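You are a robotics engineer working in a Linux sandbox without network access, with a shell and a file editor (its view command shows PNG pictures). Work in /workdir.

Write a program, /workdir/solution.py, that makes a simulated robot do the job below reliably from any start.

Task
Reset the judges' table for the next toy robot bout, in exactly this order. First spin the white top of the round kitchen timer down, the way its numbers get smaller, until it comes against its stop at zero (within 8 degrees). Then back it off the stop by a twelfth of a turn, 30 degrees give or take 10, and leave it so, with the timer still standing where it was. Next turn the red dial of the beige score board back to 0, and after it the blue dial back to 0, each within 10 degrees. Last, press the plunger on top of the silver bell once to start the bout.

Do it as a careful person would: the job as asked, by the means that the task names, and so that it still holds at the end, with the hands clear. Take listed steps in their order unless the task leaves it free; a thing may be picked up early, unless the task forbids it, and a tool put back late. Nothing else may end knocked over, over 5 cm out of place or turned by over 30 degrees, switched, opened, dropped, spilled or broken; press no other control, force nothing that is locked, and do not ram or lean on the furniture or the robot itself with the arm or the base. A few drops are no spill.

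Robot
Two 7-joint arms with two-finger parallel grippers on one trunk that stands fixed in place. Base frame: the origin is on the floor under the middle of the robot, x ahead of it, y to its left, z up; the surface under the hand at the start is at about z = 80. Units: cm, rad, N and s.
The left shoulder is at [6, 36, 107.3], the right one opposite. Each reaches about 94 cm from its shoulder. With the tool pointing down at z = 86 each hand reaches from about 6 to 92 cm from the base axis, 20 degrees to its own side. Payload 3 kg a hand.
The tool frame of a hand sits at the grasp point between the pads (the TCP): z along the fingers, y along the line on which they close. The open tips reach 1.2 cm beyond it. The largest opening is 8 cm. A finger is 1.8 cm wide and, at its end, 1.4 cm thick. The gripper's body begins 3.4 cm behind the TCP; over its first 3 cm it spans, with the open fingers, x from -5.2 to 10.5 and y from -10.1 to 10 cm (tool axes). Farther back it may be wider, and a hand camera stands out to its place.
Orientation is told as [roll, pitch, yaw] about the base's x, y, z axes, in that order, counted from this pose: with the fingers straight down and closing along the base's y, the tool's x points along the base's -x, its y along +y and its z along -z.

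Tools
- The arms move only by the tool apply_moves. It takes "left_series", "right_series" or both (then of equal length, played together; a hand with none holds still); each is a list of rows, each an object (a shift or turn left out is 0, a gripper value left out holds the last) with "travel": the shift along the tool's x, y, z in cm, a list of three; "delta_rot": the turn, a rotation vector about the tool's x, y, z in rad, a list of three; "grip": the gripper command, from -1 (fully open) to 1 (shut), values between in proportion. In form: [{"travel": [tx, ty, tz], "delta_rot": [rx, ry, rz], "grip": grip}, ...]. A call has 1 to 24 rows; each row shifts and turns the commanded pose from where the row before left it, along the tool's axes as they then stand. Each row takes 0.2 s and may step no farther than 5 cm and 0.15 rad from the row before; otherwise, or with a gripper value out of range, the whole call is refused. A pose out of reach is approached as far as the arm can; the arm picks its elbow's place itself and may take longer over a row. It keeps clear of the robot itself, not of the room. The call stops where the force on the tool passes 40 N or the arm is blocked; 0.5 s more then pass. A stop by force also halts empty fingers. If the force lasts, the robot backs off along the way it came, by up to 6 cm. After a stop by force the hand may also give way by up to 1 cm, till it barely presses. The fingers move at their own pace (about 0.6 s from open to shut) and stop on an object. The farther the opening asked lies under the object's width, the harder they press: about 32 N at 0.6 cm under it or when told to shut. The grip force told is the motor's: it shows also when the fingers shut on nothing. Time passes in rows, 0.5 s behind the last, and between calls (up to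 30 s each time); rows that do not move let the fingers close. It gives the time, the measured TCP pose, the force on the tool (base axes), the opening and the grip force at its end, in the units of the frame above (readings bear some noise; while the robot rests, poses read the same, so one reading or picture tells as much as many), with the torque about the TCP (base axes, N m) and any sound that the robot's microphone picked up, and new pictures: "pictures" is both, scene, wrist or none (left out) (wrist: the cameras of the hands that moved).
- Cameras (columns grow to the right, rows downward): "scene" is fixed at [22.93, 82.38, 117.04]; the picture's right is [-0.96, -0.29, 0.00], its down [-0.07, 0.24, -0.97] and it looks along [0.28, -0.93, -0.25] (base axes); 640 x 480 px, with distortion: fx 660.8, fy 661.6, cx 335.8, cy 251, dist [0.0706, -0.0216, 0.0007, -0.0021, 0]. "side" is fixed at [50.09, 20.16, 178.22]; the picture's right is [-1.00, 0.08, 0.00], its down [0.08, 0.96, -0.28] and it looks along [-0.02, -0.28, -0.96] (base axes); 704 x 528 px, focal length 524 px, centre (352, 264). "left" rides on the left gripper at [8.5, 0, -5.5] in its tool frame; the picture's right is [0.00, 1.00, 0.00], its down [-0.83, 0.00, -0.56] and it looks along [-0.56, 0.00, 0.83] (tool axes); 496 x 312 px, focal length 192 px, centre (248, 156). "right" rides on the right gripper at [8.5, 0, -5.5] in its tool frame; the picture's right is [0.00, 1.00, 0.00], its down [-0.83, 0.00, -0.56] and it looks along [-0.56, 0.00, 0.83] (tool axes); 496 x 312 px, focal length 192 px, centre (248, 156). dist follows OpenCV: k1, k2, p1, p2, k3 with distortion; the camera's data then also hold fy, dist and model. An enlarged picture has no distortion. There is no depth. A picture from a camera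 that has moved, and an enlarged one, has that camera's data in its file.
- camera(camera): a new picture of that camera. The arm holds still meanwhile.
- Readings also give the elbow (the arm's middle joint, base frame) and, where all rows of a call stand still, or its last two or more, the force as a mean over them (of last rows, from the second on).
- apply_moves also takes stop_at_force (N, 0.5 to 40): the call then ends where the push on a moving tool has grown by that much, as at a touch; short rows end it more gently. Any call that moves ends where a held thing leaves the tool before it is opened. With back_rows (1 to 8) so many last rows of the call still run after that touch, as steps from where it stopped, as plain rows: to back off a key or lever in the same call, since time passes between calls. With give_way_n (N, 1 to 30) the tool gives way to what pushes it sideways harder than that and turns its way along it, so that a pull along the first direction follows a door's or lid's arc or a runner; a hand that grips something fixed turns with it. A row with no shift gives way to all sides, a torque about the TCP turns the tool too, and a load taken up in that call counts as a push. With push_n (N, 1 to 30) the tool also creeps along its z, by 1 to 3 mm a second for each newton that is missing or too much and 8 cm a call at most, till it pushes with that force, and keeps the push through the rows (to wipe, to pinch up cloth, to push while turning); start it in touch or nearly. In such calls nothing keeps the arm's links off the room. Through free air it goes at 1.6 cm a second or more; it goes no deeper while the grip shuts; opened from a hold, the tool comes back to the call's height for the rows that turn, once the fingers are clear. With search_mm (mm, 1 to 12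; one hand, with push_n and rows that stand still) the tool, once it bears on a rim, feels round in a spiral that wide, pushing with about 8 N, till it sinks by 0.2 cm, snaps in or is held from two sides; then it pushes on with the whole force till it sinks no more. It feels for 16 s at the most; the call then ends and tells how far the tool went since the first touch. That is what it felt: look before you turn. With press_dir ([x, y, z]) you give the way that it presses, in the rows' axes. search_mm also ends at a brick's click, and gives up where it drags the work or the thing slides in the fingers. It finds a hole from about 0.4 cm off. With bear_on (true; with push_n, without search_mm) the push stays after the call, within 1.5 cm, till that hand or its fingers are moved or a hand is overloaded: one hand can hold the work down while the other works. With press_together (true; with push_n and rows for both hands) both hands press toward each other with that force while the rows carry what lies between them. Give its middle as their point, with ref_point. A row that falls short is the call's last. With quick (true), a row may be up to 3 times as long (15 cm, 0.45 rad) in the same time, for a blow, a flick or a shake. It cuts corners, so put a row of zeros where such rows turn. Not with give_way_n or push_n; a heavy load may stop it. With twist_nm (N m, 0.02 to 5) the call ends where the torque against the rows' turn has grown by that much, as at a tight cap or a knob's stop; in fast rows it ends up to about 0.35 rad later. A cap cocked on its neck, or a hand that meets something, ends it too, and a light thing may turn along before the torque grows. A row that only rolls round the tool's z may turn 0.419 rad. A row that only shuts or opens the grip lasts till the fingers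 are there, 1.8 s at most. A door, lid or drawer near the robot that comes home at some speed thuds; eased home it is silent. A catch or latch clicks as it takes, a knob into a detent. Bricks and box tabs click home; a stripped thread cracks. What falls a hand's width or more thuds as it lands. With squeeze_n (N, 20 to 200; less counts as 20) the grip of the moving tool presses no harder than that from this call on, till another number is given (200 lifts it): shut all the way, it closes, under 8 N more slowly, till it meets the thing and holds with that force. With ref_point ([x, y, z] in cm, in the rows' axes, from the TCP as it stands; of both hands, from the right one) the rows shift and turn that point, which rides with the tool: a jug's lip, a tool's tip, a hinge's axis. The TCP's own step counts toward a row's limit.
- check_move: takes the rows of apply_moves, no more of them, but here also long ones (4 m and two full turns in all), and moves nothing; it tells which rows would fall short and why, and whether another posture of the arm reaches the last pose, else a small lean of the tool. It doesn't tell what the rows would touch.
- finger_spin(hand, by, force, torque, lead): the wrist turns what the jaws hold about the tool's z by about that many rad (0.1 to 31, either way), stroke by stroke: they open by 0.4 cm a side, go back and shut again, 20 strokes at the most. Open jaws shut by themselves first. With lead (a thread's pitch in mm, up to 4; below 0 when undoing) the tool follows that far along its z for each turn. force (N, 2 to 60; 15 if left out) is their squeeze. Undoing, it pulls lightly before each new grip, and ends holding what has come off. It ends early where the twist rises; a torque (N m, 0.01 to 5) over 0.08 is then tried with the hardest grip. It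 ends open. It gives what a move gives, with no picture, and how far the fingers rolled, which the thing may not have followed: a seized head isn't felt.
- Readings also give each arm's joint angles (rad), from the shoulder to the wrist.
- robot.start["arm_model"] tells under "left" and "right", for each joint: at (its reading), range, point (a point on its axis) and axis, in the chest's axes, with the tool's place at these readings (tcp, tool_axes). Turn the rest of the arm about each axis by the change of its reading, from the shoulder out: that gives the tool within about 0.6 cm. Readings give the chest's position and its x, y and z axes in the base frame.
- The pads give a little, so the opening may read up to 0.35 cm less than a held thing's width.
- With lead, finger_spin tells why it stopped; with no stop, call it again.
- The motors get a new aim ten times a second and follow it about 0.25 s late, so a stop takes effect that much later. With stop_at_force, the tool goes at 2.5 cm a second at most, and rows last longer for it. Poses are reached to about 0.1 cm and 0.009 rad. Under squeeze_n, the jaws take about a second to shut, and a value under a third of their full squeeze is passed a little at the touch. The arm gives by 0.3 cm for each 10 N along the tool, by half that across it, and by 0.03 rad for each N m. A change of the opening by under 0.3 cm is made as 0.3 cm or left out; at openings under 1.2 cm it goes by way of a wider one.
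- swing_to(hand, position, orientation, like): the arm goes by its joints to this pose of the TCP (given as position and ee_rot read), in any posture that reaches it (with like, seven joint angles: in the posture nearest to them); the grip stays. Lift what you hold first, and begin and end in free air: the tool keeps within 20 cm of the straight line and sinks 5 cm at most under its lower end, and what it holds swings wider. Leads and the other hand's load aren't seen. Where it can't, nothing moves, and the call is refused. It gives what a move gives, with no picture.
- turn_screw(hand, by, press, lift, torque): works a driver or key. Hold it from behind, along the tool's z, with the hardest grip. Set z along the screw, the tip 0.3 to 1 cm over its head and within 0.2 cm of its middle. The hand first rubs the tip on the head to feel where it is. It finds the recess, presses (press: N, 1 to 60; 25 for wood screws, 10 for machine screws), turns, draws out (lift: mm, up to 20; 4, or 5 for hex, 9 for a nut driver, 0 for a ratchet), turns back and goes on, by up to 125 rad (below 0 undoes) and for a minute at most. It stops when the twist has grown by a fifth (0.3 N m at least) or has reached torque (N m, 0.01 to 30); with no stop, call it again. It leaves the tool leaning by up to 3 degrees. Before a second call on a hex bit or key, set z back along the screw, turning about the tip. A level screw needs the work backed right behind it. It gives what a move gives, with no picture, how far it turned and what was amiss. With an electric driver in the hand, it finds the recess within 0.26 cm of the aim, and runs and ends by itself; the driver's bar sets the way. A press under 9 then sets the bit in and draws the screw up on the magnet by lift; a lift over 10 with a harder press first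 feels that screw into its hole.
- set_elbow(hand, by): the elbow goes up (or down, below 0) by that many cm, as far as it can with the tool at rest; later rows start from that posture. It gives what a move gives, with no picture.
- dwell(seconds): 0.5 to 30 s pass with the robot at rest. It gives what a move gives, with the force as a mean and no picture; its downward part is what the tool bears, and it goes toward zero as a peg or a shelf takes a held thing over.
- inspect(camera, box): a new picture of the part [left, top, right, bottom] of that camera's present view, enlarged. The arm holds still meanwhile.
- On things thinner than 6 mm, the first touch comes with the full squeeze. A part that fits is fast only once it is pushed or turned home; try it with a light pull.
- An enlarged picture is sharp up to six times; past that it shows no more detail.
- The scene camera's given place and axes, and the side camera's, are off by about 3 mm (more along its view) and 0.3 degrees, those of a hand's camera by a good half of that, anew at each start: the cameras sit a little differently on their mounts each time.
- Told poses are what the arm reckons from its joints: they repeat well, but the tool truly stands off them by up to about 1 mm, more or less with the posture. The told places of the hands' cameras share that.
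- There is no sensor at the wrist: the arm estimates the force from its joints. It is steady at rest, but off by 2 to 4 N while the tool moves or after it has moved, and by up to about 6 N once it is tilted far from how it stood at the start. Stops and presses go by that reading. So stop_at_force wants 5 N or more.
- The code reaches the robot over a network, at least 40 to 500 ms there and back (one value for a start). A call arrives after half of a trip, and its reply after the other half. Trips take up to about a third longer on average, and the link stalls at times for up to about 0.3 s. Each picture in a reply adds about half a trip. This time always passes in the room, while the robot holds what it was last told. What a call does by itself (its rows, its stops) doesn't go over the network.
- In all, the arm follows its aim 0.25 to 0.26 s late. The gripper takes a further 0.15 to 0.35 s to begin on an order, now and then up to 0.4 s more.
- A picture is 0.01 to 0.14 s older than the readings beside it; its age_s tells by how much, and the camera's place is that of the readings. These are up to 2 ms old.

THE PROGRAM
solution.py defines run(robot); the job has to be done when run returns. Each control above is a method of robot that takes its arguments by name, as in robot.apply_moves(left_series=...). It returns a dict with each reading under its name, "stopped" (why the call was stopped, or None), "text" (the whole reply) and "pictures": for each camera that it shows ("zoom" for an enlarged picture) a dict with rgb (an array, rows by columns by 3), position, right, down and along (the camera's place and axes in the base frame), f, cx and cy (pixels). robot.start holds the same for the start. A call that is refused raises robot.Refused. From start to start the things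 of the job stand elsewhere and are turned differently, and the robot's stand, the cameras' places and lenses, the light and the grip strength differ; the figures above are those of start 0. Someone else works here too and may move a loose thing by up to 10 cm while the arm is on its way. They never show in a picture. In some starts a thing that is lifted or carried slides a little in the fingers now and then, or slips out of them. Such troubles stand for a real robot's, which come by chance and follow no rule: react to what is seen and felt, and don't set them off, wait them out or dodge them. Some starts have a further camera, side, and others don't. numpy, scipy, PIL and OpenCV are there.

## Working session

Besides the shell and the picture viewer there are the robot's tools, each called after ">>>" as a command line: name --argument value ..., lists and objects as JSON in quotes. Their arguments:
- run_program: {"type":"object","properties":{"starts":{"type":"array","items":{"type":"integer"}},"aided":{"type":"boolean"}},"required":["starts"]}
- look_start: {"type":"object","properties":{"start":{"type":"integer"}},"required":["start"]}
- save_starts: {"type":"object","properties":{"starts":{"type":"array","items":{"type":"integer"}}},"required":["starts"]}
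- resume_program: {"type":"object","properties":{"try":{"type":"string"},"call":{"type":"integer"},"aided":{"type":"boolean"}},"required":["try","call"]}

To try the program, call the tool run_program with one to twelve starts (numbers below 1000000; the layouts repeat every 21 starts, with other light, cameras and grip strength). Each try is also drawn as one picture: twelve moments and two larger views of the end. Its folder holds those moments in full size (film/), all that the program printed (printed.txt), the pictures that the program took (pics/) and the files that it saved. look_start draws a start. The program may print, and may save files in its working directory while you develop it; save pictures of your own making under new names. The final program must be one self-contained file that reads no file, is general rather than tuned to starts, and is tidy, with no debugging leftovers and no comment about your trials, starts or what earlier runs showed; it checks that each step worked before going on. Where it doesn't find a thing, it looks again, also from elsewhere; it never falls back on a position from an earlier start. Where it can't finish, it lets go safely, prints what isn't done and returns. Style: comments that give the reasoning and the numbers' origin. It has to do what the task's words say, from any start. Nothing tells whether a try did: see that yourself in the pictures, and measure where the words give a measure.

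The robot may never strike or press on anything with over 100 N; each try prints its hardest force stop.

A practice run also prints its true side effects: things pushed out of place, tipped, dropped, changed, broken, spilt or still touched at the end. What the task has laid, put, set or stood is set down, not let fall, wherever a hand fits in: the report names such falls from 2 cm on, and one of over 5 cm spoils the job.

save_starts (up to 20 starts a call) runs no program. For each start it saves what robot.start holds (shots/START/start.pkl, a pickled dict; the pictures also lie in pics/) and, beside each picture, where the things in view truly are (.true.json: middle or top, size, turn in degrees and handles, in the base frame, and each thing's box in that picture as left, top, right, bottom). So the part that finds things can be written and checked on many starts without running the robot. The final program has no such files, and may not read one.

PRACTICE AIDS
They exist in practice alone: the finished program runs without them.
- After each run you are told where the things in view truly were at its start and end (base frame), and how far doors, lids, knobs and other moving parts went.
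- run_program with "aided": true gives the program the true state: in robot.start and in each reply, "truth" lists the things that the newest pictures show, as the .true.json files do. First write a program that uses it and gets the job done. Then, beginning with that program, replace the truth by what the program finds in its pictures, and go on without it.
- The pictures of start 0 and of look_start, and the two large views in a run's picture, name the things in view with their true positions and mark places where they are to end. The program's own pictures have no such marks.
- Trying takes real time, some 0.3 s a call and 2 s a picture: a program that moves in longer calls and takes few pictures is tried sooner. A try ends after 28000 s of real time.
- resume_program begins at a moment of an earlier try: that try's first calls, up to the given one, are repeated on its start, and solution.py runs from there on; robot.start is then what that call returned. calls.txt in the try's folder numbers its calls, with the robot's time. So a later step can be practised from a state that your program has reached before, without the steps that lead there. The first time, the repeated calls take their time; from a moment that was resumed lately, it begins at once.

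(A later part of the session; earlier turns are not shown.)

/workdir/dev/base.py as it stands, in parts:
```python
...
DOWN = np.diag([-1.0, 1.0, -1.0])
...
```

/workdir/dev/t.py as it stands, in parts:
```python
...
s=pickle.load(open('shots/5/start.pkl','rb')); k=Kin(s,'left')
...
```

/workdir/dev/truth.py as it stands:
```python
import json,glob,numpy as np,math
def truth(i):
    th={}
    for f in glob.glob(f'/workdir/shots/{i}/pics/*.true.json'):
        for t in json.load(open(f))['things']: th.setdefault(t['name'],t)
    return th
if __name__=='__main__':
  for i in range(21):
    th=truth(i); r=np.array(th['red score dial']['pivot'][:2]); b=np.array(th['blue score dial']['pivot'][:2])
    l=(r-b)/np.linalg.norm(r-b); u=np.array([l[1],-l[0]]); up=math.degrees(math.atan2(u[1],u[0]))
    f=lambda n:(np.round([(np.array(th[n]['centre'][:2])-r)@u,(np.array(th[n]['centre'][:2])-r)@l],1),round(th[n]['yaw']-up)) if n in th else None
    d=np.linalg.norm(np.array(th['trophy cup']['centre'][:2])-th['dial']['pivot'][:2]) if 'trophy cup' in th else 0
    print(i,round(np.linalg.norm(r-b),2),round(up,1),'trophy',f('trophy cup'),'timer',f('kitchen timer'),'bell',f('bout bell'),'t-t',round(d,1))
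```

```bash
cd /workdir; cat solution.py | tail -n 120; cat dev/grid.py; ls runs; ls shots/0 shots/0/pics
```

```text
import math, pickle, time
import numpy as np, cv2
from scipy.spatial.transform import Rotation as Rot
DOWN = np.diag([-1.0, 1.0, -1.0])
def rz(a): return Rot.from_rotvec([0,0,a]).as_matrix()
def ry(a): return Rot.from_rotvec([0,a,0]).as_matrix()
def rx(a): return Rot.from_rotvec([a,0,0]).as_matrix()
def tool(yaw,pitch=0.0,roll=0.0): return rz(yaw)@ry(pitch)@rx(roll)@DOWN
class Bot:
    def __init__(s,robot):
        s.r=robot; s.last=robot.start; s.truth={}; s.note(robot.start); s.n=0
    def note(s,r):
        if 'left_position' in r: s.last=r
        t=r.get('truth')
        if t:
            if isinstance(t,dict): t=t.get('things',t)
            for x in t: s.truth[x['name']]=x
        return r
    def pose(s,h):
        return np.array(s.last[h+'_position'],float), Rot.from_euler('xyz',s.last[h+'_ee_rot']).as_matrix()@DOWN
    def rows(s,h,p,R,step=4.5,turn=0.14,grip=None,start=None):
        p0,R0=start or s.pose(h)
        p=np.array(p,float)
        rv=Rot.from_matrix(R0.T@R).as_rotvec()
        n=max(1,int(math.ceil(max(np.linalg.norm(p-p0)/step,np.linalg.norm(rv)/turn))))
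        out=[]
        for i in range(n):
            Ri=R0@Rot.from_rotvec(rv*i/n).as_matrix()
            row={'travel':list(map(float,Ri.T@(p-p0)/n)),'delta_rot':list(map(float,rv/n))}
            if grip is not None: row['grip']=grip
            out.append(row)
        return out
    def play(s,h,rows,**k):
        for i in range(0,len(rows),24):
            r=s.note(s.r.apply_moves(**{h+'_series':rows[i:i+24]},**k))
            if r['stopped']: print('STOPPED',r['stopped']); break
        return r
    def go(s,h,p,R,step=4.5,turn=0.14,grip=None,**k):
        r=s.play(h,s.rows(h,p,R,step,turn,grip),**k)
        return r
    def show(s,h,tag=''):
        l=s.last
        print(tag,'t',l['time_s'],l[h+'_position'],l[h+'_ee_rot'],'F',l[h+'_ft_force'],'M',l[h+'_moment'],'open',l[h+'_opening'],l[h+'_grip_force'],'q',l[h+'_joint angles'])
    def state(s,tag=''):
        r=s.note(s.r.camera(camera='scene'))
        t=s.truth
        print(tag,'t',r.get('time_s'),'dial',t['dial']['now'],'timer',t['kitchen timer']['centre'],t['kitchen timer']['yaw'],t['kitchen timer']['tilt'],'red',t.get('red score dial',{}).get('now'),'blue',t.get('blue score dial',{}).get('now'))
def project(pic,P):
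    d=np.asarray(P,float)-pic['position']
    z=d@pic['along']; x=d@pic['right']/z; y=d@pic['down']/z
    if 'dist' in pic:
        k1,k2,p1,p2,k3=pic['dist']; r2=x*x+y*y; g=1+k1*r2+k2*r2*r2+k3*r2**3
        x,y=x*g+2*p1*x*y+p2*(r2+2*x*x), y*g+p1*(r2+2*y*y)+2*p2*x*y
    return np.stack([pic['cx']+pic['f']*x,pic['cy']+pic.get('fy',pic['f'])*y],-1)
def zoom(b,cam,P,half):
    pic=b.note(b.r.camera(camera=cam))['pictures'][cam]
    u,v=project(pic,P); H,W=pic['rgb'].shape[:2]
    box=[int(max(0,u-half)),int(max(0,v-half)),int(min(W,u+half)),int(min(H,v+half))]
    r=b.note(b.r.inspect(camera=cam,box=box))
    z=r['pictures']['zoom']
    print('zoom',cam,box,{k:(v if k!='rgb' else v.shape) for k,v in z.items()})
    return z
from scipy.optimize import least_squares
class Kin:
    def __init__(s,start,h):
        m=start['arm_model'][h]
        s.at=np.array(m['at']); s.lo,s.hi=np.array(m['range']).T
        s.point=np.array(m['point'])+start['chest position']; s.axis=np.array(m['axis']); s.axis/=np.linalg.norm(s.axis,axis=1)[:,None]
        s.tcp=np.array(m['tcp'])+start['chest position']; s.R0=Rot.from_matrix(np.array(m['tool_axes']).T).as_matrix()
    def fk(s,q):
        turns=Rot.from_rotvec(s.axis*(q-s.at)[:,None]).as_matrix()
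        R=np.eye(3); t=np.zeros(3); pts=[]
        for T,p in zip(turns,s.point):
            pts.append(R@p+t); t=t+R@(p-T@p); R=R@T
        return R@s.tcp+t,R@s.R0,np.array(pts)
    def ik(s,p,R,seed,margin=0.35):
        def res(q):
            P,Q,pts=s.fk(q)
            room=np.minimum(q-s.lo,s.hi-q)
            return np.r_[(P-p)*3,Rot.from_matrix(Q@R.T).as_rotvec()*100,np.maximum(0,margin-room)*3,0.1*(q-seed)]
        q=least_squares(res,np.clip(seed,s.lo+.01,s.hi-.01),bounds=(s.lo,s.hi)).x
        return q,np.abs(res(q)[:6]).max()
def run(robot):
    b=Bot(robot); h='left'; k=Kin(robot.start,h)
    def now():
        b.note(robot.camera(camera='left')); return b.truth['dial']['now']
    def stroke(deg,pitch,yaw0,mode,push,sq,per,give=None):
        now(); T=np.array(b.truth['dial']['pivot'])
        R=tool(yaw0,pitch)
        b.go(h,[T[0],T[1],90],R)
        b.go(h,[T[0],T[1],85.25],R,step=2,stop_at_force=10); z0=b.last['left_position'][2]
        r=b.play(h,[{'grip':1}],squeeze_n=sq); g=r['left_grip_force']; Fb=np.array(r['left_ft_force'])
        a0=now(); y0=b.truth['kitchen timer']['yaw']; c0=np.array(b.truth['kitchen timer']['centre'])
        n=int(math.ceil(abs(math.radians(deg))/per))
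        dn=R.T@[0,0,-1.0]
        r=b.play(h,[{'travel':list(dn*0.25)}]*2+[{}]*2); F0=np.array(r['left_mean force'])-Fb; d=0.5
        for i in range(2):
            e=(push-F0[2])*0.025; d+=e
            r=b.play(h,[{'travel':list(dn*e)}]+[{}]*2); F0=np.array(r['left_mean force'])-Fb
        kw={}
        if mode=='push': kw=dict(push_n=push,press_dir=list(dn))
        if give: kw['give_way_n']=give
        r=b.play(h,[{'delta_rot':list(dn*math.radians(deg)/n)}]*n,**kw); F1=r['left_ft_force']-Fb; z=r['left_position'][2]; yaw=r['left_ee_rot'][2]
        r=b.play(h,[{'travel':list(-dn*0.6)},{},{'grip':-1}]); z2=r['left_position'][2]
        a1=now()
        print(f'{deg} {mode} {push} g{g} per{per} gw{give}: d={a1-a0:.0f} hand {math.degrees(yaw0-yaw):.0f} base {b.truth["kitchen timer"]["yaw"]-y0:.0f} by {np.round(b.truth["kitchen timer"]["centre"]-c0,1)[:2]} d {d:.2f} F {np.round(F0)} {np.round(F1)} z {z}')
        p,R=b.pose(h); b.go(h,p+[0,0,4],R)
    T=np.array(b.truth['dial']['pivot']); az=math.atan2(T[1]-36,T[0]-6); d=math.hypot(T[1]-36,T[0]-6)
    b.go(h,[T[0],T[1],98],tool(az-0.5,0.3))
    for a in [('pos',22,200,0.145),('pos',28,200,0.145),('pos',22,22,0.145),('pos',28,25,0.145),('pos',22,200,0.05),('push',26,22,0.145),('push',24,200,0.145,3)]:
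        stroke(-60,0.3,az-0.52,*a); stroke(60,0.3,az+0.52,*a)
import sys; sys.path.insert(0,'dev')
from base import *
S=pickle.load(open('runs/006_start8/geo.pkl','rb'))
def rect(pic,O,U,V,ur,vr,px):
    us=np.arange(ur[0],ur[1],1/px); vs=np.arange(vr[0],vr[1],1/px)
    P=O+us[None,:,None]*U+vs[:,None,None]*V
    m=project(pic,P).astype(np.float32)-0.5
    im=cv2.remap(np.ascontiguousarray(pic['rgb'][...,::-1]),m[...,0],m[...,1],cv2.INTER_CUBIC)
    ov=im.copy()
    for u in range(int(math.ceil(ur[0])),int(ur[1])+1):
        x=int((u-ur[0])*px); cv2.line(ov,(x,0),(x,9999),(0,255,0) if u else (0,0,255),1); cv2.putText(im,str(u),(x+1,10),0,0.35,(255,0,0),1);cv2.putText(ov,str(u),(x+1,10),0,0.35,(255,0,0),1)
    for v in range(int(math.ceil(vr[0])),int(vr[1])+1):
        y=int((v-vr[0])*px); cv2.line(ov,(0,y),(9999,y),(0,255,0) if v else (0,0,255),1); cv2.putText(im,str(v),(1,y),0,0.35,(255,0,0),1);cv2.putText(ov,str(v),(1,y),0,0.35,(255,0,0),1)
    return cv2.addWeighted(im,0.65,ov,0.35,0)
p,R=S['pose0']; a=rect(S['hand0'],p,R[:,1],R[:,2],(-12,12),(-16,3),30)
p,R=S['pose1']; b=rect(S['hand1'],p,R[:,0],R[:,2],(-12,12),(-16,3),30)
p,R=S['pose0']; c=rect(S['fing0'],p,R[:,1],R[:,2],(-7,7),(-4.5,2),51.45)
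p,R=S['spose0']; d=rect(S['shut0'],p,R[:,0],R[:,2],(-3.5,3.5),(-4.5,2),51.45)
p,R=S['spose1']; e=rect(S['shut1'],p,R[:,1],R[:,2],(-3.5,3.5),(-4.5,2),51.45)
bot=np.hstack([c,d,e])[:,:1440]
cv2.imwrite('dev/t.png',np.vstack([np.hstack([a,b]),bot]))
t=S['truth']; cam=S['trophy']['position']
ims=[]
for k,n,ur,vr,px in [('trophy','trophy cup',(-6.5,6.5),(-12,1),40),('timer','dial',(-4,4),(-7.1,0.9),65),('bell','bell plunger',(-5,5),(-8,2),52)]:
    O=np.array(t[n]['centre']); O[2]=80; d=O-cam; d[2]=0; d/=np.linalg.norm(d)
    ims.append(rect(S[k],O,np.array([d[1],-d[0],0]),np.array([0,0,-1.]),ur,vr,px)[:520,:520])
cv2.imwrite('dev/t2.png',np.hstack(ims))
003_start1
004_start1
005_start8
006_start8
007_start4
008_start10
008_start7
009_start10
009_start12
009_start17
009_start2
009_start5
009_start6
010_start5
011_start10
011_start5
011_start6
012_start5
shots/0:
pics
start.pkl

shots/0/pics:
000_left.json
000_left.png
000_left.true.json
000_right.json
000_right.png
000_right.true.json
000_scene.json
000_scene.png
000_scene.true.json
000_side.json
000_side.png
000_side.true.json
```

View /workdir/start0/pics/000_side.png

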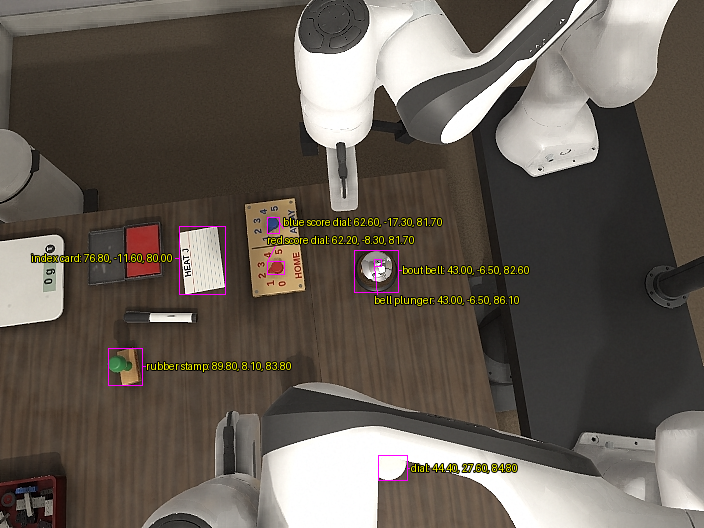

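```bash
cd /workdir; python dev/truth.py; python - <<'E'
import sys; sys.path.insert(0,'dev')
from truth import truth
import pickle
for i in range(21):
    t=truth(i); s=pickle.load(open(f'shots/{i}/start.pkl','rb'))
    print(i,'timer',t['dial']['pivot'][:2],'red',t['red score dial']['pivot'][:2],'bell',t['bout bell']['centre'][:2],'tro',t['trophy cup']['centre'][:2],'L',s['left_position'],'R',s['right_position'], s['chest position'])
print(truth(0).keys()); print(truth(0)['dial']); print(truth(0)['red score dial'])
E
```

```text
0 9.11 3.1 trophy (array([-1.8, 30.5]), -100) timer (array([-15.5,  36.9]), -141) bell (array([-18.8,   2.9]), -90) t-t 15.1
1 9.21 3.1 trophy (array([10.3, 12.9]), -100) timer (array([-14.8,  17.9]), 16) bell (array([-18.8,   2.8]), -90) t-t 25.7
2 9.11 2.5 trophy (array([ 1.2, 12.9]), -101) timer (array([-24.8,  25.7]), 116) bell (array([-18.8,   2.9]), -91) t-t 29.0
3 9.14 -5.6 trophy (array([-1.7, 20.4]), -100) timer (array([-23.1,  27.7]), -122) bell (array([-18.8,   3. ]), -90) t-t 22.6
4 9.14 5.0 trophy (array([-1.7, 24.2]), -100) timer (array([-15.8,  18.2]), 46) bell (array([-18.8,   3.1]), -90) t-t 15.3
5 9.1 1.3 trophy (array([-2.1, 28.4]), -99) timer (array([-30.4,  50.6]), 116) bell (array([-18.8,   2.8]), -89) t-t 36.0
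6 9.14 5.6 trophy (array([-1.8, 26.1]), -100) timer (array([-22.7,  50.5]), 24) bell (array([-18.8,   3. ]), -90) t-t 32.1
7 9.14 -5.0 trophy (array([-1.9, 23.1]), -100) timer (array([-27.6,  40.6]), 42) bell (array([-18.8,   2.9]), -90) t-t 31.0
8 9.14 5.6 trophy (array([ 2.8, 12.9]), -100) timer (array([-24.4,  41.3]), 124) bell (array([-18.8,   3. ]), -90) t-t 39.3
9 9.04 5.7 trophy (array([-1.8, 16.1]), -100) timer (array([-24.5,  42.6]), -110) bell (array([-18.8,   3. ]), -90) t-t 34.9
10 9.1 -1.3 trophy (array([-1.7, 18.8]), -100) timer (array([-33.7,  20.8]), -2) bell (array([-18.8,   3. ]), -90) t-t 32.0
11 9.06 -6.3 trophy None timer (array([-8.8, 20. ]), 59) bell (array([-18.8,   2.9]), -90) t-t 0
12 9.14 5.0 trophy (array([ 6.3, 12.9]), -100) timer (array([-26. ,  28.2]), -95) bell (array([-18.8,   3. ]), -90) t-t 35.7
13 9.04 5.1 trophy (array([-1.7, 29.2]), -100) timer (array([-13.6,  29.6]), -52) bell (array([-18.7,   3. ]), -90) t-t 11.9
14 9.1 1.9 trophy (array([-1.6, 20.7]), -101) timer (array([-15.2,  32.3]), 37) bell (array([-18.7,   3.1]), -91) t-t 17.9
15 9.1 -0.6 trophy (array([-7.4, 13. ]), -100) timer (array([-21.6,  40. ]), -117) bell (array([-18.7,   3.1]), -90) t-t 30.5
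16 9.14 5.0 trophy (array([10.5, 12.8]), -100) timer (array([-13.2,  40.3]), -64) bell (array([-18.7,   3. ]), -90) t-t 36.3
17 9.15 -6.3 trophy (array([-2. , 27.6]), -100) timer (array([-27.8,  55.4]), 9) bell (array([-18.8,   2.9]), -90) t-t 37.9
18 9.11 3.1 trophy (array([-8.5, 13. ]), -100) timer (array([-17.4,  36.4]), -31) bell (array([-18.8,   3.1]), -90) t-t 25.1
19 9.11 3.1 trophy (array([-1.8, 18.1]), -100) timer (array([-17.8,  28.6]), -164) bell (array([-18.8,   2.8]), -90) t-t 19.1
20 9.1 -0.6 trophy (array([-1.9,  9.8]), -99) timer (array([-19.6,  38.8]), -178) bell (array([-18.8,   2.9]), -89) t-t 34.0
0 timer [44.4, 27.6] red [61.9, -8.4] bell [43.0, -6.5] tro [58.4, 22.0] L [62.32, 28.98, 111.25] R [48.67, -16.53, 108.31] [-0.01, 0.0, 107.32]
1 timer [49.5, 8.9] red [65.3, -8.2] bell [46.4, -6.4] tro [74.9, 5.2] L [57.81, 14.38, 114.61] R [49.18, -29.62, 114.67] [0.02, 0.01, 107.31]
2 timer [37.0, 15.1] red [62.9, -9.5] bell [44.0, -7.4] tro [63.5, 3.4] L [50.86, 14.18, 106.03] R [46.86, -22.28, 114.95] [-0.0, -0.0, 107.3]
3 timer [39.1, 13.5] red [59.4, -16.3] bell [41.0, -11.5] tro [59.7, 4.2] L [63.16, 18.99, 109.61] R [57.52, -39.8, 110.28] [-0.0, 0.01, 107.31]
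4 timer [45.7, 9.9] red [63.0, -6.8] bell [44.0, -5.4] tro [59.2, 17.2] L [55.2, 23.12, 105.4] R [56.95, -29.11, 110.65] [0.0, 0.0, 107.31]
5 timer [33.9, 35.2] red [65.4, -14.7] bell [46.5, -12.3] tro [62.7, 13.6] L [63.36, 16.49, 107.82] R [56.75, -23.79, 114.57] [-0.0, -0.01, 107.29]
6 timer [39.9, 46.2] red [67.5, -1.8] bell [48.5, -0.7] tro [63.1, 24.0] L [61.73, 32.84, 106.92] R [68.28, -14.01, 109.88] [0.01, -0.01, 107.3]
7 timer [42.7, 26.5] red [66.6, -16.4] bell [48.1, -11.9] tro [66.7, 6.8] L [57.62, 12.51, 104.91] R [53.25, -28.89, 110.02] [-0.01, -0.01, 107.31]
8 timer [40.5, 34.4] red [68.8, -4.3] bell [49.8, -3.2] tro [70.3, 8.8] L [49.11, 21.04, 109.61] R [62.19, -22.88, 114.17] [-0.0, 0.0, 107.29]
9 timer [35.4, 29.5] red [64.0, -10.5] bell [45.0, -9.4] tro [60.6, 5.3] L [64.13, 27.33, 114.98] R [53.49, -28.87, 105.94] [0.01, 0.0, 107.29]
10 timer [33.3, 2.4] red [66.5, -19.1] bell [47.8, -15.7] tro [65.2, -0.3] L [66.83, 11.75, 109.04] R [45.29, -32.79, 111.31] [-0.01, 0.01, 107.3]Traceback (most recent call last):
  File "<stdin>", line 6, in <module>
KeyError: 'trophy cup'
```

```bash
cd /workdir; python - <<'E'
import cv2,numpy as np
ims=[np.hstack([cv2.imread(f'shots/{i}/pics/000_{c}.png') for c in ('left','right')]) for i in (0,5,11)]
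cv2.imwrite('dev/t.png',np.vstack(ims))
import sys; sys.path.insert(0,'dev')
from truth import truth
import pickle
for i in range(21):
    t=truth(i); s=pickle.load(open(f'shots/{i}/start.pkl','rb'))
    print(i,'timer',t['dial']['pivot'][:2],'red',t['red score dial']['pivot'][:2],'bell',t['bout bell']['centre'][:2],'tro',t.get('trophy cup',{'centre':[0,0]})['centre'][:2])
print(truth(0).keys()); print(truth(0)['dial']); print(truth(0)['red score dial'])
E
```

```text
0 timer [44.4, 27.6] red [61.9, -8.4] bell [43.0, -6.5] tro [58.4, 22.0]
1 timer [49.5, 8.9] red [65.3, -8.2] bell [46.4, -6.4] tro [74.9, 5.2]
2 timer [37.0, 15.1] red [62.9, -9.5] bell [44.0, -7.4] tro [63.5, 3.4]
3 timer [39.1, 13.5] red [59.4, -16.3] bell [41.0, -11.5] tro [59.7, 4.2]
4 timer [45.7, 9.9] red [63.0, -6.8] bell [44.0, -5.4] tro [59.2, 17.2]
5 timer [33.9, 35.2] red [65.4, -14.7] bell [46.5, -12.3] tro [62.7, 13.6]
6 timer [39.9, 46.2] red [67.5, -1.8] bell [48.5, -0.7] tro [63.1, 24.0]
7 timer [42.7, 26.5] red [66.6, -16.4] bell [48.1, -11.9] tro [66.7, 6.8]
8 timer [40.5, 34.4] red [68.8, -4.3] bell [49.8, -3.2] tro [70.3, 8.8]
9 timer [35.4, 29.5] red [64.0, -10.5] bell [45.0, -9.4] tro [60.6, 5.3]
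10 timer [33.3, 2.4] red [66.5, -19.1] bell [47.8, -15.7] tro [65.2, -0.3]
11 timer [56.8, -3.2] red [63.3, -24.0] bell [44.9, -19.0] tro [0, 0]
12 timer [42.4, 20.1] red [70.8, -5.7] bell [51.8, -4.4] tro [75.9, 7.7]
13 timer [47.7, 19.4] red [63.9, -8.9] bell [45.0, -7.6] tro [59.6, 20.0]
14 timer [52.4, 19.7] red [68.7, -12.1] bell [49.9, -9.6] tro [66.4, 8.5]
15 timer [41.4, 28.7] red [62.6, -11.5] bell [43.9, -8.2] tro [55.3, 1.6]
16 timer [46.5, 30.5] red [63.2, -8.5] bell [44.3, -7.1] tro [72.5, 5.2]
17 timer [35.7, 45.4] red [57.3, -12.7] bell [38.9, -7.8] tro [58.3, 15.0]
18 timer [50.4, 26.9] red [69.8, -8.5] bell [50.9, -6.4] tro [60.6, 4.0]
19 timer [49.9, 16.1] red [69.2, -11.5] bell [50.3, -9.7] tro [66.4, 6.5]
20 timer [42.4, 21.2] red [61.6, -17.8] bell [42.8, -14.7] tro [59.8, -8.0]
dict_keys(['dial', 'red score dial', 'blue score dial', 'bell plunger', 'blue armour brick', 'bout bell', 'trophy cup', 'grey scoop of the white robot', 'white flipper toy robot', 'white flipper toy robot rear wheels', 'kitchen timer', 'sponge', 'index card', 'rubber stamp'])
{'name': 'dial', 'centre': [44.4, 27.6, 84.8], 'moves': 'turns', 'axis': [0.0, 0.0, -1.0], 'pivot': [44.4, 27.6, 83.9], 'now': 119.3, 'shut_open': [0.0, 355.0], 'box': [378, 455, 407, 480]}
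{'name': 'red score dial', 'centre': [62.2, -8.3, 81.7], 'handles': [[61.9, -8.4, 81.8]], 'moves': 'turns', 'axis': [0.0, 0.0, -1.0], 'pivot': [61.9, -8.4, 81.2], 'now': 80.0, 'shut_open': [0.0, 200.0], 'box': [267, 261, 284, 274]}
```

View /workdir/dev/t.png

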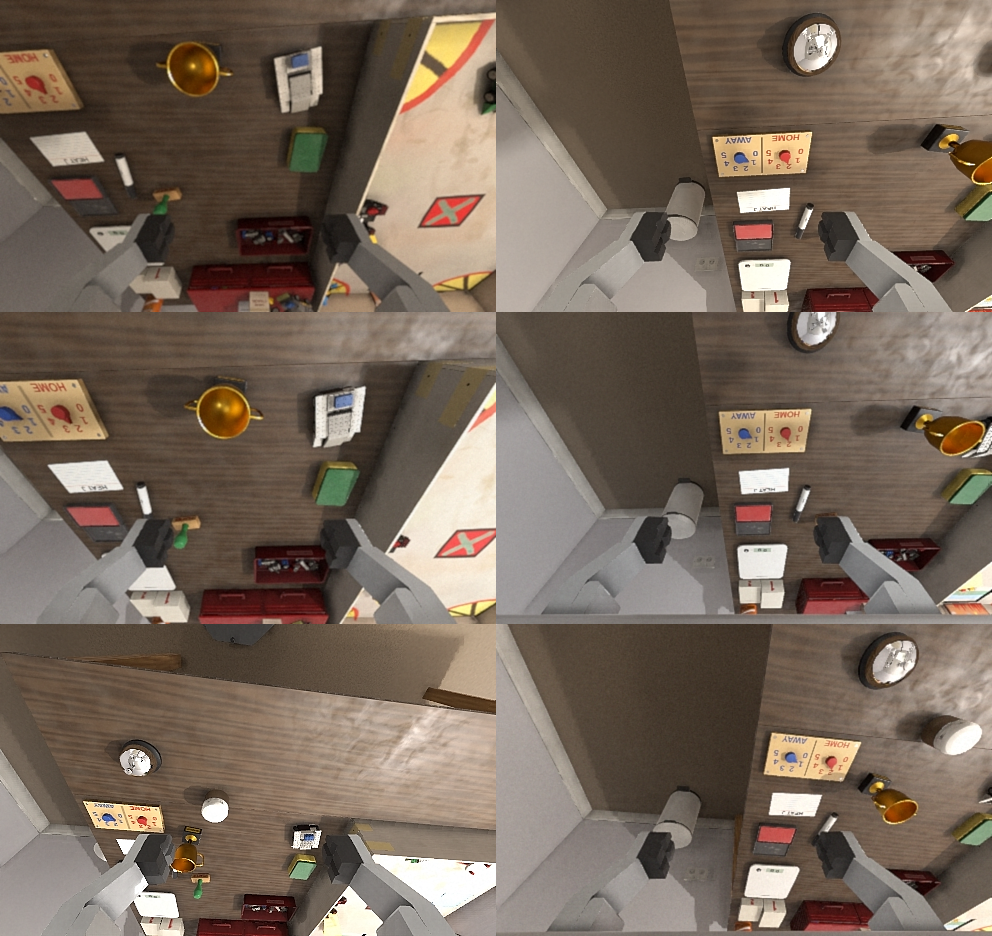

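```bash
cd /workdir; python - <<'E'
import sys; sys.path.insert(0,'dev')
from truth import truth
import pickle, numpy as np
from base import *
np.set_printoptions(precision=3,suppress=True,linewidth=160)
for i in range(21):
    t=truth(i); s=pickle.load(open(f'shots/{i}/start.pkl','rb'))
    o=[]
    for h in ('left','right'):
        p=s['pictures'][h]; R=Rot.from_euler('xyz',s[h+'_ee_rot']).as_matrix()@DOWN
        o.append((p['rgb'].shape[:2],round(p['f']),p['cx'],p['cy'],'dist' in p,np.round(R.T@(np.array(p['position'])-s[h+'_position']),1).tolist(),np.round(R.T@np.array(p['along']),2).tolist()))
    print(i,t['dial']['pivot'][2],t['red score dial']['pivot'][2],t['bout bell']['centre'][2],o[0], o[1][1:2],o[1][4:], s['left_ee_rot'])
for h in ('left','right'):
    m=s['arm_model'][h]
    for k,v in m.items(): print(h,k,np.array(v).tolist())
print(s['pictures']['left'].keys())
E
```

```text
0 83.9 81.2 82.6 ((312, 496), 192, 248.0, 156.0, False, [8.5, -0.0, -5.5], [-0.56, 0.0, 0.83]) (192,) (False, [8.6, -0.0, -5.5], [-0.56, 0.0, 0.83]) [0.0, 0.002, 0.0]
1 83.9 81.2 82.6 ((312, 496), 192, 248.0, 156.0, False, [8.5, -0.0, -5.5], [-0.56, 0.0, 0.83]) (192,) (False, [8.6, -0.1, -5.5], [-0.56, 0.0, 0.83]) [0.0, 0.0, 0.0]
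2 83.9 81.2 82.6 ((312, 496), 192, 248.0, 156.0, False, [8.5, -0.0, -5.5], [-0.56, -0.0, 0.83]) (192,) (False, [8.6, -0.1, -5.4], [-0.56, -0.0, 0.83]) [0.0, 0.0, 0.0]
3 83.9 81.2 82.6 ((312, 496), 192, 248.0, 156.0, False, [8.5, -0.0, -5.5], [-0.56, 0.0, 0.83]) (192,) (False, [8.6, -0.1, -5.5], [-0.56, 0.0, 0.83]) [0.0, 0.002, 0.0]
4 83.9 81.2 82.6 ((312, 496), 192, 248.0, 156.0, False, [8.5, -0.1, -5.5], [-0.56, -0.0, 0.83]) (192,) (False, [8.6, -0.1, -5.5], [-0.56, -0.0, 0.83]) [0.0, 0.0, 0.0]
5 83.9 81.2 82.6 ((312, 496), 192, 248.0, 156.0, False, [8.5, -0.0, -5.5], [-0.56, -0.0, 0.83]) (192,) (False, [8.6, -0.1, -5.5], [-0.56, -0.0, 0.83]) [0.0, 0.0, 0.0]
6 83.9 81.2 82.6 ((312, 496), 192, 248.0, 156.0, False, [8.5, -0.0, -5.5], [-0.56, -0.0, 0.83]) (192,) (False, [8.6, -0.1, -5.5], [-0.56, -0.0, 0.83]) [0.0, 0.0, 0.0]
7 83.9 81.2 82.6 ((312, 496), 192, 248.0, 156.0, False, [8.5, -0.0, -5.5], [-0.56, 0.0, 0.83]) (192,) (False, [8.6, -0.1, -5.4], [-0.56, 0.0, 0.83]) [0.0, 0.0, 0.0]
8 83.9 81.2 82.6 ((312, 496), 192, 248.0, 156.0, False, [8.5, -0.1, -5.5], [-0.56, -0.0, 0.83]) (192,) (False, [8.6, -0.1, -5.5], [-0.56, -0.0, 0.83]) [0.0, 0.0, 0.0]
9 83.9 81.2 82.6 ((312, 496), 192, 248.0, 156.0, False, [8.5, -0.0, -5.5], [-0.56, -0.0, 0.83]) (192,) (False, [8.6, -0.1, -5.5], [-0.56, 0.0, 0.83]) [0.0, 0.0, -0.001]
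10 83.9 81.2 82.6 ((312, 496), 192, 248.0, 156.0, False, [8.5, -0.0, -5.5], [-0.56, -0.0, 0.83]) (192,) (False, [8.6, -0.1, -5.5], [-0.56, -0.0, 0.83]) [0.0, 0.0, 0.0]
11 83.9 81.2 82.6 ((312, 496), 192, 248.0, 156.0, False, [8.5, -0.0, -5.5], [-0.56, -0.0, 0.83]) (192,) (False, [8.6, -0.1, -5.4], [-0.56, -0.0, 0.83]) [-0.002, 0.0, -0.002]
12 83.9 81.2 82.6 ((312, 496), 192, 248.0, 156.0, False, [8.5, -0.0, -5.5], [-0.56, -0.0, 0.83]) (192,) (False, [8.6, -0.1, -5.5], [-0.56, -0.0, 0.83]) [0.0, 0.0, 0.002]
13 83.9 81.2 82.6 ((312, 496), 192, 248.0, 156.0, False, [8.5, -0.1, -5.5], [-0.56, -0.0, 0.83]) (192,) (False, [8.6, -0.1, -5.4], [-0.56, -0.0, 0.83]) [0.0, 0.0, 0.0]
14 83.9 81.2 82.6 ((312, 496), 192, 248.0, 156.0, False, [8.5, -0.1, -5.5], [-0.56, 0.0, 0.83]) (192,) (False, [8.6, -0.1, -5.5], [-0.56, 0.0, 0.83]) [-0.002, 0.002, -0.002]
15 83.9 81.2 82.6 ((312, 496), 192, 248.0, 156.0, False, [8.5, -0.0, -5.5], [-0.56, -0.0, 0.83]) (192,) (False, [8.6, -0.0, -5.5], [-0.56, -0.0, 0.83]) [0.0, 0.0, 0.002]
16 83.9 81.2 82.6 ((312, 496), 192, 248.0, 156.0, False, [8.5, -0.1, -5.5], [-0.56, 0.0, 0.83]) (192,) (False, [8.6, -0.1, -5.5], [-0.56, 0.0, 0.83]) [0.0, 0.0, 0.002]
17 83.9 81.2 82.6 ((312, 496), 192, 248.0, 156.0, False, [8.5, -0.0, -5.5], [-0.56, 0.0, 0.83]) (192,) (False, [8.6, -0.1, -5.4], [-0.56, 0.0, 0.83]) [0.0, 0.0, 0.0]
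18 83.9 81.2 82.6 ((312, 496), 192, 248.0, 156.0, False, [8.5, -0.0, -5.5], [-0.56, -0.0, 0.83]) (192,) (False, [8.6, -0.1, -5.5], [-0.56, -0.0, 0.83]) [0.0, -0.002, -0.002]
19 83.9 81.2 82.6 ((312, 496), 192, 248.0, 156.0, False, [8.5, -0.0, -5.5], [-0.56, 0.0, 0.83]) (192,) (False, [8.6, -0.1, -5.5], [-0.56, 0.0, 0.83]) [0.0, 0.002, 0.0]
20 83.9 81.2 82.6 ((312, 496), 192, 248.0, 156.0, False, [8.5, -0.0, -5.5], [-0.56, 0.0, 0.83]) (192,) (False, [8.6, -0.1, -5.4], [-0.56, 0.0, 0.83]) [0.002, 0.0, 0.0]
left at [0.2234, 0.24487, 0.07034, 1.72526, -0.02025, 1.17199, 0.2988]
left range [[-2.86234, 2.86234], [-1.72788, 1.72788], [-2.86234, 2.86234], [0.10472, 3.03687], [-2.86234, 2.86234], [-0.57596, 3.12414], [-3.64774, 2.07694]]
left point [[6.0, 36.0, 0.0], [6.0, 36.0, 0.0], [13.47, 34.3, 30.66], [21.13, 31.97, 28.66], [58.05, 20.75, 21.36], [58.05, 20.75, 21.36], [66.47, 18.17, 10.66]]
left axis [[0.0, 0.0, -1.0], [0.2215, 0.9752, 0.0], [-0.2363, 0.0537, -0.9702], [0.2875, 0.9576, -0.017], [-0.8808, 0.2713, 0.3881], [0.2951, 0.9555, 0.0016], [-0.0006, -0.0015, 1.0]]
left slides [False, False, False, False, False, False, False]
left tcp [66.47, 18.19, 0.66]
left tool_axes [[-1.0, 0.0007, -0.0006], [0.0007, 1.0, 0.0015], [0.0006, 0.0015, -1.0]]
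right at [-0.07871, -0.25429, -0.00279, 2.24851, -0.00087, 1.14738, -0.08098]
right range [[-2.86234, 2.86234], [-1.72788, 1.72788], [-2.86234, 2.86234], [0.10472, 3.03687], [-2.86234, 2.86234], [-0.57596, 3.12414], [-3.64774, 2.07694]]
right point [[6.0, -36.0, 0.0], [6.0, -36.0, 0.0], [-1.92, -35.37, 30.58], [6.03, -36.03, 32.66], [44.31, -39.14, 24.4], [44.31, -39.14, 24.4], [53.08, -39.85, 13.71]]
right axis [[0.0, 0.0, 1.0], [0.0787, 0.9969, 0.0], [-0.2508, 0.0198, 0.9678], [0.0813, 0.9967, 0.0007], [0.9087, -0.0738, -0.4108], [0.0809, 0.9967, -0.0001], [0.0001, -0.0001, -1.0]]
right slides [False, False, False, False, False, False, False]
right tcp [53.08, -39.86, 3.71]
right tool_axes [[-1.0, 0.0, -0.0001], [0.0, 1.0, -0.0001], [0.0001, -0.0001, -1.0]]
dict_keys(['position', 'right', 'down', 'along', 'f', 'cx', 'cy', 'age_s', 'rgb'])
```

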